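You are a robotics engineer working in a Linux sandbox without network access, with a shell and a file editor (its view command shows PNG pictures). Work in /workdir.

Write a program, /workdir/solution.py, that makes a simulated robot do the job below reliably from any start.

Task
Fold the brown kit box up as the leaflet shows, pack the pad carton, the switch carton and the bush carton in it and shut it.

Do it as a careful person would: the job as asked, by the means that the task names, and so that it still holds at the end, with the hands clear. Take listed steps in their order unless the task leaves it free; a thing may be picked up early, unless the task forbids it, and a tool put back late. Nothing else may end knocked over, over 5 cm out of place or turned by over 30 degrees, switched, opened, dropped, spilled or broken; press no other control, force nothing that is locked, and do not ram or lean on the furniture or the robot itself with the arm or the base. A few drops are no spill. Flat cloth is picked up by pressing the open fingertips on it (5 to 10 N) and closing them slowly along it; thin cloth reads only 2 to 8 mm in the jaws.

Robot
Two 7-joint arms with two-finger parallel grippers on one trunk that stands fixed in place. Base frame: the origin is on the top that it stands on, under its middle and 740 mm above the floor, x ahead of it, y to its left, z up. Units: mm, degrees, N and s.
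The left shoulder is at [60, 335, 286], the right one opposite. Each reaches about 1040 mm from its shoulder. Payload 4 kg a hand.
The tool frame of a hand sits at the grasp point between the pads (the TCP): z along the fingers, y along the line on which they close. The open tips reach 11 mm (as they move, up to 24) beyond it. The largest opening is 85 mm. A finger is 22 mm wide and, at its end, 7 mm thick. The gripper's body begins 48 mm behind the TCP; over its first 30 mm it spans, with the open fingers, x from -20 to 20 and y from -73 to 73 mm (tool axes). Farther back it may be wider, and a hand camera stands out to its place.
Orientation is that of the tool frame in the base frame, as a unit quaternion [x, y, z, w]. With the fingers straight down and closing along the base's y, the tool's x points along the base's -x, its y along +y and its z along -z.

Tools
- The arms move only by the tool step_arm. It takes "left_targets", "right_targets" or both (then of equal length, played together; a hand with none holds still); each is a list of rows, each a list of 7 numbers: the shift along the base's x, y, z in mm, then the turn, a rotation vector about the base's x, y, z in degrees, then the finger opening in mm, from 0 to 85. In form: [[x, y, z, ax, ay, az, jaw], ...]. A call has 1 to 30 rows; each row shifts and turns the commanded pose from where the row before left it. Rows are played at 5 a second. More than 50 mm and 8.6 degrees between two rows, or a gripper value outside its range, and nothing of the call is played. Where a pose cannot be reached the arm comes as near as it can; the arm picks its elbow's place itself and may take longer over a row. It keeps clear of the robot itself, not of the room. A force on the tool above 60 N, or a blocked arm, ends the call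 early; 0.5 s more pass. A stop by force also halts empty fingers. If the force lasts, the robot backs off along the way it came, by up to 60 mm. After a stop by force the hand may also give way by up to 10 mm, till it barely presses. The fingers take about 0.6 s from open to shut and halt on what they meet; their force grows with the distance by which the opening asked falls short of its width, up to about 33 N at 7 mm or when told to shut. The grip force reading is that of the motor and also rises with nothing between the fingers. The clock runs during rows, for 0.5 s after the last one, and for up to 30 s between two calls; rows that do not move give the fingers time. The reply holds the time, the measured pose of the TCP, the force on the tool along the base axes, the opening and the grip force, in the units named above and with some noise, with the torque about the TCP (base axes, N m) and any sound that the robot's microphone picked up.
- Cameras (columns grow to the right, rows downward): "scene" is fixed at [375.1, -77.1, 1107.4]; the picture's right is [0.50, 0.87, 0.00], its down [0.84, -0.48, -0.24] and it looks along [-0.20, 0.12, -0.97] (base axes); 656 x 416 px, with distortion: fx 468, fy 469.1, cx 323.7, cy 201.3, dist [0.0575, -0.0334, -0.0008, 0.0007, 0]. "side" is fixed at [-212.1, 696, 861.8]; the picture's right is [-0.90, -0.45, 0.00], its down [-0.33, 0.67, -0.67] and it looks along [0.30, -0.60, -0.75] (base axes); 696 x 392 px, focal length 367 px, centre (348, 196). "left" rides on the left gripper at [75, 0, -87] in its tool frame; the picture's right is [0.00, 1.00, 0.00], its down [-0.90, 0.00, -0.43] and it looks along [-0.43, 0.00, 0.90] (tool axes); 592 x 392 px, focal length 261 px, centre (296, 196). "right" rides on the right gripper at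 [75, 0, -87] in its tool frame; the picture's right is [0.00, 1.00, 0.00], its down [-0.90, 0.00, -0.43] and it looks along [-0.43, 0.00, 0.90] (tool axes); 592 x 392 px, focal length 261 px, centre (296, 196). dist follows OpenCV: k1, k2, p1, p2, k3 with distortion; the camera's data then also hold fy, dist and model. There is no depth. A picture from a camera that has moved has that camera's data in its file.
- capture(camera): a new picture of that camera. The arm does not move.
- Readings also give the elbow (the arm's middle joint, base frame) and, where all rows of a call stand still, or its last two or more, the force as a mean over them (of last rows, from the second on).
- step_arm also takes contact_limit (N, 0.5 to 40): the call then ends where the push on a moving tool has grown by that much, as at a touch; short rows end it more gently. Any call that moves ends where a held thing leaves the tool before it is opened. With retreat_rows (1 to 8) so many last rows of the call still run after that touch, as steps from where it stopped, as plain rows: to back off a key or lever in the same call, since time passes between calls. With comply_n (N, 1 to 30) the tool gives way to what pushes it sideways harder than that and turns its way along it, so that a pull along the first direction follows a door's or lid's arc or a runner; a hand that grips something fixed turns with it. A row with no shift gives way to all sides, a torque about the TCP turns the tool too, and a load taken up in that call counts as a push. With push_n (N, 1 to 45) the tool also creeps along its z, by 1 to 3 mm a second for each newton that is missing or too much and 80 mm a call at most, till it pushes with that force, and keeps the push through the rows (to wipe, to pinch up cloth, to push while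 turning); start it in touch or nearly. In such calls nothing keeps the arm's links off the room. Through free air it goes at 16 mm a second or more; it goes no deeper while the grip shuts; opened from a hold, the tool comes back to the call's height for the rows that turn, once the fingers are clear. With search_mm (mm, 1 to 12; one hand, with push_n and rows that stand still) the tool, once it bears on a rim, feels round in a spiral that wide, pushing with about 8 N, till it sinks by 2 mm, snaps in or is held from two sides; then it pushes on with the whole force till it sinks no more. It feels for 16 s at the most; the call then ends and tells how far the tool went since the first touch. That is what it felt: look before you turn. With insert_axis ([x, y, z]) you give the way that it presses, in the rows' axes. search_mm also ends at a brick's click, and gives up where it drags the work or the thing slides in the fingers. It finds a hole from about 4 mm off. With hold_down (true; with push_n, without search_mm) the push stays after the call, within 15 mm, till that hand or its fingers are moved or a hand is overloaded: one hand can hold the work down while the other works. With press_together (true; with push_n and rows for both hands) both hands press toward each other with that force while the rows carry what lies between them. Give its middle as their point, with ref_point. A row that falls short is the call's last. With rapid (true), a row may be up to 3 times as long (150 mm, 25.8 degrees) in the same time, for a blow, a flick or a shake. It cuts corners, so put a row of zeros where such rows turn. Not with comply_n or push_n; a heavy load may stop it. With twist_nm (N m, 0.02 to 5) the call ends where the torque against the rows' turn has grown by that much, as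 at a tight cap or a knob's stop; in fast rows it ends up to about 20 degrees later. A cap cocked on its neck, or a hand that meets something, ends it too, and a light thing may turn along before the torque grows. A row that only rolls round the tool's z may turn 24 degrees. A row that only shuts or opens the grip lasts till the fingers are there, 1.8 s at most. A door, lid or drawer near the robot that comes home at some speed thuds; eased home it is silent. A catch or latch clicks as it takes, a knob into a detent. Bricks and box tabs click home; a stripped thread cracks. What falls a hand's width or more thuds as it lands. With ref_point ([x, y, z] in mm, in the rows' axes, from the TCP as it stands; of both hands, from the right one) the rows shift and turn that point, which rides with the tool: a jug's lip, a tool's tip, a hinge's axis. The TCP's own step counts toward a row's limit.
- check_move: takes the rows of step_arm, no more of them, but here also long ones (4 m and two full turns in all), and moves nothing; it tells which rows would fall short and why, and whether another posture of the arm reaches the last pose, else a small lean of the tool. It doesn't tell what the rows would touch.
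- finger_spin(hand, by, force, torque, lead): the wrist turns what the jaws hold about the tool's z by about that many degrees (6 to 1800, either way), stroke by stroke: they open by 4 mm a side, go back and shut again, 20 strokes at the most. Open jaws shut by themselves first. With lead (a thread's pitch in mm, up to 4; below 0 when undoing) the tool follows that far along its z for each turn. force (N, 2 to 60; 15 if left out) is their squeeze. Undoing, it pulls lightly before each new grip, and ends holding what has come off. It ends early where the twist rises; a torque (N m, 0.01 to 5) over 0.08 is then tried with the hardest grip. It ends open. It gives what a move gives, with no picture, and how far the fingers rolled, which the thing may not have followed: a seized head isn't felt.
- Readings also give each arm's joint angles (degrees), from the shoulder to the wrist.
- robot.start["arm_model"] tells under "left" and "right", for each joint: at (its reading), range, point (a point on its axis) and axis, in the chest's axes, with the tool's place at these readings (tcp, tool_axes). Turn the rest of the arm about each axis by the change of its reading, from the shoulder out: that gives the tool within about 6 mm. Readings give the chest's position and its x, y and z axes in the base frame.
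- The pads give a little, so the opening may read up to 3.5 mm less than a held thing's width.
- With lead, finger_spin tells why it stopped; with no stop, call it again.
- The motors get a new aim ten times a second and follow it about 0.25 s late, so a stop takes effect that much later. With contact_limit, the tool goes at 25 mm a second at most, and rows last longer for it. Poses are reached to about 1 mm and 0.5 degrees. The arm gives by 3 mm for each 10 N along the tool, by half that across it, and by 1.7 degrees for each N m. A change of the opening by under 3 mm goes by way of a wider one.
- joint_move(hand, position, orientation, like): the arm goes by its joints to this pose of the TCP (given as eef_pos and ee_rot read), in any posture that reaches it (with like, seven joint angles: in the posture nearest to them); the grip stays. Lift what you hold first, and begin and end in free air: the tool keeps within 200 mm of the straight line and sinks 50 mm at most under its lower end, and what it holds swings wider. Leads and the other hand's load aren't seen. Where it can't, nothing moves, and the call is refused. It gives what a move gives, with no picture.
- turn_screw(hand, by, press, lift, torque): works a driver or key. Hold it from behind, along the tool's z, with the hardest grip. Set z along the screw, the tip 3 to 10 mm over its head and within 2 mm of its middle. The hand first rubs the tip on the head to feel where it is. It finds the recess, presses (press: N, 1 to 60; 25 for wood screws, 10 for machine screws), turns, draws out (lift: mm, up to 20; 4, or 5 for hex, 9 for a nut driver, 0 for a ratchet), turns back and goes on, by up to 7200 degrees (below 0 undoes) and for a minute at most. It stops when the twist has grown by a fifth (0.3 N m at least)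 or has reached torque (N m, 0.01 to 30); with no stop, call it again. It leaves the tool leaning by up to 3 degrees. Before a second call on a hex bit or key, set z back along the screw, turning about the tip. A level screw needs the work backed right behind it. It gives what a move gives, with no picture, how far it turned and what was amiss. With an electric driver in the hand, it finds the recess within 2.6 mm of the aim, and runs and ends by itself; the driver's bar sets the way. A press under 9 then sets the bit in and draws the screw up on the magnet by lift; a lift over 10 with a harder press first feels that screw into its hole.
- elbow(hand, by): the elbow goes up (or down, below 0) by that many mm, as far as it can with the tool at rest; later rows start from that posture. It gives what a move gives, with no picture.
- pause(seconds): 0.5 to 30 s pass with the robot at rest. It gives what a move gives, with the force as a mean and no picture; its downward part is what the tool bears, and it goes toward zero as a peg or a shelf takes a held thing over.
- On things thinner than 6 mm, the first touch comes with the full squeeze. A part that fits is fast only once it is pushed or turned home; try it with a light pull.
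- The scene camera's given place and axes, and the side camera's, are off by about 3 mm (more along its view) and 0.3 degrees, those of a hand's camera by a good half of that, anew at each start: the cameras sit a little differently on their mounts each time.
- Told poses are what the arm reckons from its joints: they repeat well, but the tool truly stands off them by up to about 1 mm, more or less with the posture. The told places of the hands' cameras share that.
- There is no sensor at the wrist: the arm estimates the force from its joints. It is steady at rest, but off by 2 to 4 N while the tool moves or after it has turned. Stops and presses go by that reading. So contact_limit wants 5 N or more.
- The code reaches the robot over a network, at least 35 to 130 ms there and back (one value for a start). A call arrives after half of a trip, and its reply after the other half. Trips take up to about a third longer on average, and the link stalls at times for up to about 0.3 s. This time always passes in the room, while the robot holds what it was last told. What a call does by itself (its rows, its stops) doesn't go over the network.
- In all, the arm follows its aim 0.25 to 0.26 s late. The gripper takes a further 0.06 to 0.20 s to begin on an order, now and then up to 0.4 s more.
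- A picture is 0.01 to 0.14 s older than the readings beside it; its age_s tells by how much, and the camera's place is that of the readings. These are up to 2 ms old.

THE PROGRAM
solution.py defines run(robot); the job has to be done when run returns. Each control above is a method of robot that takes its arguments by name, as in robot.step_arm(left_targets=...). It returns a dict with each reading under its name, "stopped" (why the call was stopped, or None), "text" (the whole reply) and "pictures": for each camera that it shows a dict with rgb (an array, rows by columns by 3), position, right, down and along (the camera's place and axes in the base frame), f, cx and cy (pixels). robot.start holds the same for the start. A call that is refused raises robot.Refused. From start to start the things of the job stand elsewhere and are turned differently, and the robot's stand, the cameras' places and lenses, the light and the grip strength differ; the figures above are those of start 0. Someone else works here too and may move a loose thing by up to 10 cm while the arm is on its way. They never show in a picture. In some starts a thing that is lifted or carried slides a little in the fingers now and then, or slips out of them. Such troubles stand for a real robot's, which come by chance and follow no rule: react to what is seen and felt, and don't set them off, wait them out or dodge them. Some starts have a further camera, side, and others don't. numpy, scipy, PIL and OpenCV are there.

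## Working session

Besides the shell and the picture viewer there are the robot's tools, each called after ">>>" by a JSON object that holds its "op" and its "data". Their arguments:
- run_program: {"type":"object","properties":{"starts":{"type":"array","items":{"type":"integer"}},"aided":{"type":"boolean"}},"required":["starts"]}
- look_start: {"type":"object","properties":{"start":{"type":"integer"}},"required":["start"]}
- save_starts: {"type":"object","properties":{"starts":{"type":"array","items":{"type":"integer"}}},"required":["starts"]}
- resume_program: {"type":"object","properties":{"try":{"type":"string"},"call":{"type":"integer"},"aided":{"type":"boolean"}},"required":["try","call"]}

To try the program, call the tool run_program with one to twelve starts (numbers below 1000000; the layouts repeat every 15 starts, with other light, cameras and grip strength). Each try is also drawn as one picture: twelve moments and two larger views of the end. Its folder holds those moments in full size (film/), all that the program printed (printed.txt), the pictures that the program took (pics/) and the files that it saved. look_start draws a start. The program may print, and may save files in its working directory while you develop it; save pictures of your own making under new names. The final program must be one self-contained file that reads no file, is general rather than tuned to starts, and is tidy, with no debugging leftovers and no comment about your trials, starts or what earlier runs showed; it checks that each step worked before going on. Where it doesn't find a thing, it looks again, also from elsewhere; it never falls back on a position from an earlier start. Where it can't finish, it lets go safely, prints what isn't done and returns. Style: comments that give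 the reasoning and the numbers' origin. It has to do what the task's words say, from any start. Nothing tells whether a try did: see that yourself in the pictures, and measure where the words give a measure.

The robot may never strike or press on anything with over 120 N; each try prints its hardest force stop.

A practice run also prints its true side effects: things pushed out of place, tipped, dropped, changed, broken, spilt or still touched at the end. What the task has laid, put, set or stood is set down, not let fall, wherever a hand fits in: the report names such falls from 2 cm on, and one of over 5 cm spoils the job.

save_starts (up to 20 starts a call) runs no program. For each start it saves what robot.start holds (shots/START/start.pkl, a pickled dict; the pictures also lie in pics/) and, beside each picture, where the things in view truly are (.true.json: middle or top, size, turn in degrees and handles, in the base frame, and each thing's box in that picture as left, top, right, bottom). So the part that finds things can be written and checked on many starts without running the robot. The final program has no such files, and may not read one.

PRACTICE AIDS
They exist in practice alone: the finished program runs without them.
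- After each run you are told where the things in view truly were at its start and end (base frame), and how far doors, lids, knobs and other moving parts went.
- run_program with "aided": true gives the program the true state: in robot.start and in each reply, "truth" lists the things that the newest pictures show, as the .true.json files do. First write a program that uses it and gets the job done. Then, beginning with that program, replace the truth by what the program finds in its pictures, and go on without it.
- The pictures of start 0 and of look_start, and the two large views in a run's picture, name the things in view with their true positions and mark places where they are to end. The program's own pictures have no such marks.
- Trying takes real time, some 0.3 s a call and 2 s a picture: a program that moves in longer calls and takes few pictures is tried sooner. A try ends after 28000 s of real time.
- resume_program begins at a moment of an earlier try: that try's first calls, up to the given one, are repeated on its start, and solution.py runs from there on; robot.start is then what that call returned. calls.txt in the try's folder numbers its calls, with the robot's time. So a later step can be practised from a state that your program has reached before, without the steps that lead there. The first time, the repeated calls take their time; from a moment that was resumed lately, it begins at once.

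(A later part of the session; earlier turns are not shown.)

>>> {"op": "resume_program", "data": {"try": "041_start40", "call": 502, "aided": true}}

```text
start 40: the program ran to its end; ended at 4931 s after 2048 calls; force stops 0; side effects: kit switch was dropped, not set down; kit pad was dropped, not set down; pad carton was let fall 6 cm into its place; switch carton was let fall 5 cm into its place; picture: runs/045_start40/film.png
truly, at the start (base frame, mm): brown kit box middle [55.0, 159.0, 2.0], turned 3.0 degrees; pad carton middle [79.0, -111.0, 10.0], turned -3.0 degrees; brown kit box inside top [55.0, 161.0, 3.0], turned 3.0 degrees; switch carton middle [156.0, -178.0, 13.0], turned -178.0 degrees; bush carton middle [215.0, -42.0, 10.0], turned -39.0 degrees; brown kit box right back ear middle [172.0, 278.0, 2.0], turned to 0.0 degrees (shut 90.0, open 0.0); brown kit box right lid wing middle [156.0, 390.0, 2.0], turned to 0.0 degrees (shut 90.0, open 0.0); brown kit box right side middle [178.0, 166.0, 2.0], turned to 0.0 degrees (shut 90.0, open 0.0); brown kit box right front ear middle [184.0, 54.0, 2.0], turned to -0.0 degrees (shut 90.0, open 0.0)
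truly, at the end (base frame, mm): brown kit box middle [209.0, 137.0, 2.0], turned -2.0 degrees; pad carton middle [205.0, 140.0, 13.0], turned 90.0 degrees; brown kit box inside top [209.0, 139.0, 3.0], turned -2.0 degrees; switch carton middle [246.0, 87.0, 21.0], turned -172.0 degrees; bush carton middle [-278.0, -275.0, 10.0], turned 7.0 degrees; brown kit box wall top middle [207.0, 54.0, 55.0], turned to 88.9 degrees (shut 90.0, open 0.0); brown kit box inner wall middle [207.0, 58.0, 29.0], turned to 90.3 degrees (shut 90.0, open 0.0); brown kit box front wall middle [207.0, 51.0, 28.0], turned to 89.5 degrees (shut 90.0, open 0.0); brown kit box left side middle [113.0, 140.0, 28.0], turned to 89.6 degrees (shut 90.0, open 0.0); brown kit box right side middle [306.0, 135.0, 28.0], turned to 89.9 degrees (shut 90.0, open 0.0); brown kit box left back ear middle [145.0, 225.0, 28.0], turned to 85.9 degrees (shut 90.0, open 0.0); brown kit box right back ear middle [279.0, 220.0, 28.0], turned to 86.6 degrees (shut 90.0, open 0.0); brown kit box back wall middle [213.0, 246.0, 17.0], turned to 34.3 degrees (shut 90.0, open 0.0); brown kit box left lid wing middle [125.0, 331.0, 95.0], turned to 95.5 degrees (shut 90.0, open 0.0); brown kit box right lid wing middle [305.0, 325.0, 95.0], turned to 95.8 degrees (shut 90.0, open 0.0); brown kit box lid middle [215.0, 336.0, 76.0], turned to -1.2 degrees (shut 90.0, open 0.0)
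truly, parts that move: brown kit box right back ear turns from 90 (shut) to 0 (open) degrees: 0 at the start, -65.8 to 150.5 on the way, 86.6 at the end; brown kit box right lid wing turns from 90 (shut) to 0 (open) degrees: 0 at the start, -0.7 to 164.8 on the way, 95.8 at the end; brown kit box right side turns from 90 (shut) to 0 (open) degrees: 0 at the start, 0 to 157.1 on the way, 89.9 at the end; brown kit box right front ear turns from 90 (shut) to 0 (open) degrees: -0 at the start, -65.9 to 147.1 on the way, 89.6 at the end; brown kit box back wall turns from 90 (shut) to 0 (open) degrees: -0 at the start, -0.2 to 90.5 on the way, 34.3 at the end; brown kit box left side turns from 90 (shut) to 0 (open) degrees: 0 at the start, 0 to 157.9 on the way, 89.6 at the end; brown kit box left back ear turns from 90 (shut) to 0 (open) degrees: 0 at the start, -68.2 to 149.2 on the way, 85.9 at the end; brown kit box front wall turns from 90 (shut) to 0 (open) degrees: -0 at the start, -0.1 to 90.6 on the way, 89.5 at the end
Trying again, as the pad carton didn't get to its place.
Trying again, as the pad carton didn't get to its place.
Trying again, as the pad carton didn't get to its place.
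Trying again, as the switch carton didn't get to its place.
Trying again, as the switch carton doesn't get into the box.
Trying again, as the switch carton didn't get to its place.
Trying again, as the switch carton isn't where it was.
Trying again, as the switch carton doesn't get into the box.
Trying again, as the switch carton didn't get to its place.
Trying again, as the switch carton doesn't get into the box.
Trying again, as the switch carton doesn't get into the box.
Trying again, as the switch carton isn't where it was.
```

```bash
cd /workdir; ./lg 1 | sed 's/ LOOK#[0-9]*//g' | grep -v "didn't get to its"
```

```text
== 045_start40
 -> inwa=90 frwa=90 wato=90 fl=61 lefrea=90 rifrea=90 lesi=89 risi=90 lebaea=86 ribaea=87 bawa=39 lewi=96 riwi=96
#14 t800 pa [117,-115,-59]  C pad l [119,-112,31] DROP [-24,-59,98] FALLEN#58 pad [-22,-47,45,42] true [-22,-50,42,43]
#58 t863 pa [115,-118,-59]  C pad l [116,-115,31] DROP [-20,-39,121] FALLEN#98 pad [-11,-51,43,55] true [-11,-52,41,56]
#98 t926 pa [117,-116,-59]  (ERR bush [-6,4,0] ) C pad l [118,-113,31] DROP [-8,-42,125] FALLEN#134 pad [-6,-51,39,50] true [-5,-52,39,51]
#134 t976 pa [115,-117,-59]  (bush#134 [6,-5,-5] ) C pad l [117,-114,31] FALLEN#174 pad [-3,4,14,1] true [-3,5,13,0]
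#174 t1036 sw [115,-117,-59]  (ERR bush [-7,-1,0] ) C switch l [146,-162,31] DROP [41,-52,92] FALLEN#214 switch [71,-34,22,89] true [71,-35,21,90]
#214 t1105 sw [116,-116,-59]  (ERR bush [-7,0,0] ) DRAG switch l (box [7,13,0] ) -> bawa=37 FALLEN#241 switch [70,-33,22,88] true [71,-34,21,90] DRAG switch l (box [5,11,0] ) FALLEN#269 switch [70,-30,21,89] true [71,-30,21,90] DRAG switch l (box [10,10,3] ) FALLEN#302 switch [69,-30,22,90] true [70,-30,21,90] DRAG switch l (box [5,7,2] ) FALLEN#337 switch [60,-15,23,90] true [61,-16,21,90] DRAG switch l (box [9,9,1] ) FALLEN#361 switch [60,-8,24,90] true [61,-9,21,90] DRAG switch l (box [18,9,1] ) -> bawa=35 FALLEN#386 switch [59,-8,23,89] true [60,-9,21,90] DRAG switch l (box [18,11,1] ) FALLEN#411 switch [60,-9,25,89] true [61,-9,21,90] DRAG switch r (box [15,8,2] ) FALLEN#436 switch [-11,-46,53,81] true [61,-9,21,90] (ERR switch [-75,30,32] )
#436 RETRY the switch carton doesn't get into the box
#436 MOVE [203,-39,-49] [195,-40,-4] (ERR switch [-76,30,32] ) (ERR bush [-8,1,0] ) C switch r [245,-250,-50] (ERR switch [-75,30,32] ) FALLEN#464 switch [-54,3,23,65] true [60,-10,21,90]
#464 MOVE [205,-40,-49] [195,-40,-4] (ERR switch [-66,93,2] ) (ERR bush [-8,1,0] ) C switch l [245,-250,44] FALLEN#488 switch [60,-8,23,90] true [60,-9,21,90] (switch#488 [67,-93,95] )
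#488 RETRY the switch carton isn't where it was
#488 MOVE [204,-40,-49] [195,-40,-4] (ERR bush [-8,1,0] ) DRAG switch l (box [19,18,1] ) FALLEN#514 switch [59,-8,23,89] true [60,-9,21,90] DRAG switch l (box [-19,-19,0] ) FALLEN#540 switch [61,-9,23,90] true [61,-9,21,90] DRAG switch l (box [18,17,1] ) FALLEN#563 switch [60,-8,23,89] true [60,-9,21,90] DRAG switch l (box [-15,-16,-1] ) FALLEN#587 switch [60,-9,24,90] true [61,-9,21,90] DRAG switch l (box [19,18,0] ) FALLEN#610 switch [60,-8,24,90] true [60,-9,21,90] DRAG switch l (box [-17,-17,0] ) FALLEN#635 switch [60,-8,24,90] true [60,-9,21,90]
#656 t2000 sw [194,-44,-4]  (ERR bush [-8,0,0] ) DRAG switch l (box [0,25,1] ) FALLEN#689 switch [58,-8,23,87] true [58,-10,21,90] DRAG switch r REFUSED left [76,-2,-2,47,10,72,32] [75,10,0,50,0,40,40] [52,29,-1,110,-11,48,-45] (box [6,25,1] ) FALLEN#723 switch [58,-9,22,89] true [58,-9,21,90] DRAG switch l (box [6,21,1] ) FALLEN#752 switch [58,-8,22,90] true [58,-9,21,90] DRAG switch r (box [-1,25,1] ) FALLEN#775 switch [58,-8,22,90] true [58,-10,21,90] DRAG switch l (box [-1,25,0] ) FALLEN#799 switch [59,-9,24,89] true [58,-10,21,90] DRAG switch l (box [1,22,0] ) FALLEN#825 switch [58,-9,23,90] true [57,-10,21,90] DRAG switch r (box [0,25,0] ) FALLEN#852 switch [58,-10,24,88] true [57,-10,21,90] DRAG switch r (box [0,23,0] ) FALLEN#886 switch [59,-8,22,89] true [58,-9,21,90]
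#886 RETRY the switch carton doesn't get into the box
#886 MOVE [206,147,-1] [195,160,353] (ERR bush [-8,0,0] ) DRAG switch r (box [0,23,0] ) FALLEN#912 switch [58,-9,23,90] true [57,-10,21,90] DRAG switch r (box [0,25,0] ) FALLEN#942 switch [58,-8,22,89] true [58,-10,21,90] DRAG switch r (box [1,24,0] ) FALLEN#970 switch [58,-8,22,90] true [57,-9,21,90] DRAG switch r (box [2,9,1] ) -> bawa=32 FALLEN#997 switch [56,3,21,90] true [56,1,21,90] DRAG switch r (box [5,7,3] ) FALLEN#1021 switch [53,13,22,90] true [54,11,21,90] C switch r [195,-50,106] (ERR [1,-1,-2] ) FALLEN#1057 switch [-34,-283,14,2] true [-35,-284,13,180]
#1079 t2844 sw [194,158,-7]  (ERR bush [-8,1,0] ) C switch r [249,154,83] DROP [44,-77,92] FALLEN#1110 switch [37,-47,25,90] true [38,-51,21,90]
#1110 t2884 sw [194,158,-7]  (ERR switch [0,5,4] ) (ERR bush [-7,0,0] ) DRAG switch r (box [17,-5,1] ) FALLEN#1137 switch [36,-52,24,84] true [37,-51,21,90] DRAG switch l (box [-14,0,-1] ) FALLEN#1164 switch [37,-49,21,88] true [37,-51,21,90] DRAG switch l (box [13,0,1] ) FALLEN#1189 switch [37,-50,21,89] true [37,-51,21,90] DRAG switch l (box [-21,1,-1] ) FALLEN#1215 switch [37,-49,21,89] true [36,-51,21,90] DRAG switch r (box [15,-1,1] ) FALLEN#1243 switch [36,-52,21,86] true [36,-52,21,90] DRAG switch r (box [-19,1,-2] ) FALLEN#1268 switch [36,-50,22,87] true [36,-51,21,90] DRAG switch r (box [18,-1,1] ) FALLEN#1300 switch [36,-50,21,88] true [37,-51,21,90] DRAG switch r (box [15,-1,2] ) FALLEN#1330 switch [36,-50,23,84] true [37,-51,21,90]
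#1330 RETRY the switch carton doesn't get into the box
#1330 MOVE [218,150,-5] [195,120,-5] (ERR bush [-7,0,0] ) DRAG switch r (box [-11,1,-1] ) FALLEN#1355 switch [36,-50,22,87] true [37,-52,21,90] DRAG switch r FALLEN#1378 switch [36,-49,22,86] true [37,-50,21,90] DRAG switch r (box [6,7,1] ) FALLEN#1399 switch [36,-50,23,87] true [37,-52,21,90] DRAG switch r (box [-22,-4,-2] ) FALLEN#1422 switch [37,-50,22,90] true [38,-51,21,90] DRAG switch r (box [19,-1,1] ) FALLEN#1449 switch [37,-49,23,88] true [38,-51,21,90] DRAG switch r (box [-16,-3,-1] ) FALLEN#1471 switch [36,-50,22,87] true [37,-52,21,90]
#1488 t3666 sw [195,119,-5]  (ERR bush [-7,0,0] ) DRAG switch r (box [19,-2,1] ) FALLEN#1511 switch [40,-51,22,89] true [38,-52,21,90] DRAG switch l FALLEN#1534 switch [38,-49,22,84] true [37,-51,21,90] DRAG switch l FALLEN#1560 switch [37,-48,22,87] true [37,-50,21,90] DRAG switch r (box [-12,-2,-1] ) -> bawa=35 FALLEN#1581 switch [37,-51,21,88] true [37,-50,21,90] DRAG switch r (box [8,8,1] ) FALLEN#1606 switch [38,-49,23,89] true [38,-50,21,90] DRAG switch r (box [-17,-4,-1] ) FALLEN#1631 switch [36,-49,21,87] true [37,-50,21,90] DRAG switch r (box [15,0,1] ) FALLEN#1656 switch [36,-42,50,58] true [38,-50,21,90] (ERR switch [-1,9,29] ) DRAG switch r FALLEN#1681 switch [38,-50,23,88] true [38,-50,21,90]
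#1681 RETRY the switch carton doesn't get into the box
#1681 MOVE [208,120,-4] [201,80,-4] (ERR bush [-8,1,0] ) DRAG switch l (box [-17,-1,-1] ) FALLEN#1710 switch [38,-48,25,89] true [37,-50,21,90] DRAG switch r (box [11,-1,1] ) FALLEN#1733 switch [38,-50,21,88] true [38,-50,21,90] DRAG switch r (box [-15,2,-2] ) FALLEN#1760 switch [37,-49,22,90] true [37,-51,21,90] DRAG switch l (box [10,0,1] ) FALLEN#1789 switch [38,-50,21,87] true [37,-50,21,90] DRAG switch r (box [12,13,2] ) FALLEN#1813 switch [62,0,24,36] true [38,-50,21,90] C switch r [195,-125,-89] FALLEN#1832 switch [37,-49,22,89] true [37,-50,21,90] (switch#1832 [-27,-48,101] )
#1832 RETRY the switch carton isn't where it was
#1832 t4409 sw [211,132,-3]  (ERR bush [-8,1,0] ) DRAG switch r (box [-18,-4,-2] ) FALLEN#1857 switch [37,-49,23,86] true [37,-50,21,90] DRAG switch l (box [15,0,1] ) FALLEN#1883 switch [38,-48,24,86] true [38,-50,21,90] DRAG switch l (box [-17,-5,-2] ) FALLEN#1914 switch [37,-48,23,89] true [38,-50,21,90] DRAG switch l (box [10,-1,1] ) FALLEN#1939 switch [36,-48,21,86] true [38,-50,21,90] DRAG switch l (box [10,7,1] ) FALLEN#1965 switch [38,-49,22,89] true [38,-50,21,90] DRAG switch r (box [-18,-3,-1] ) FALLEN#1995 switch [38,-49,23,87] true [38,-50,21,90] DRAG switch l (box [7,4,1] ) FALLEN#2024 switch [38,-49,22,86] true [38,-50,21,90] DRAG switch r (box [9,8,1] ) FALLEN#2048 switch [62,4,24,35] true [39,-49,21,90] (ERR switch [25,52,3] )
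FAILED the switch carton doesn't get into the box
```

```bash
cd /workdir && wc -l src/p*.py && cat final && cat build
```

```text
   170 src/p1_geometry.py
   383 src/p2_arm.py
    95 src/p3_box.py
   251 src/p4_jobs.py
   287 src/p4b_plan.py
   458 src/p5_sight.py
   244 src/p5b_eyes.py
   536 src/p6_work.py
  2424 total
#!/bin/bash
cd /workdir; cat src/p*.py | grep -v '# dev$' > solution.py; python3 -c "import ast;ast.parse(open('solution.py').read())"; wc -l solution.py
#!/bin/bash
cd /workdir; cat src/p*.py "$@" > solution.py
```

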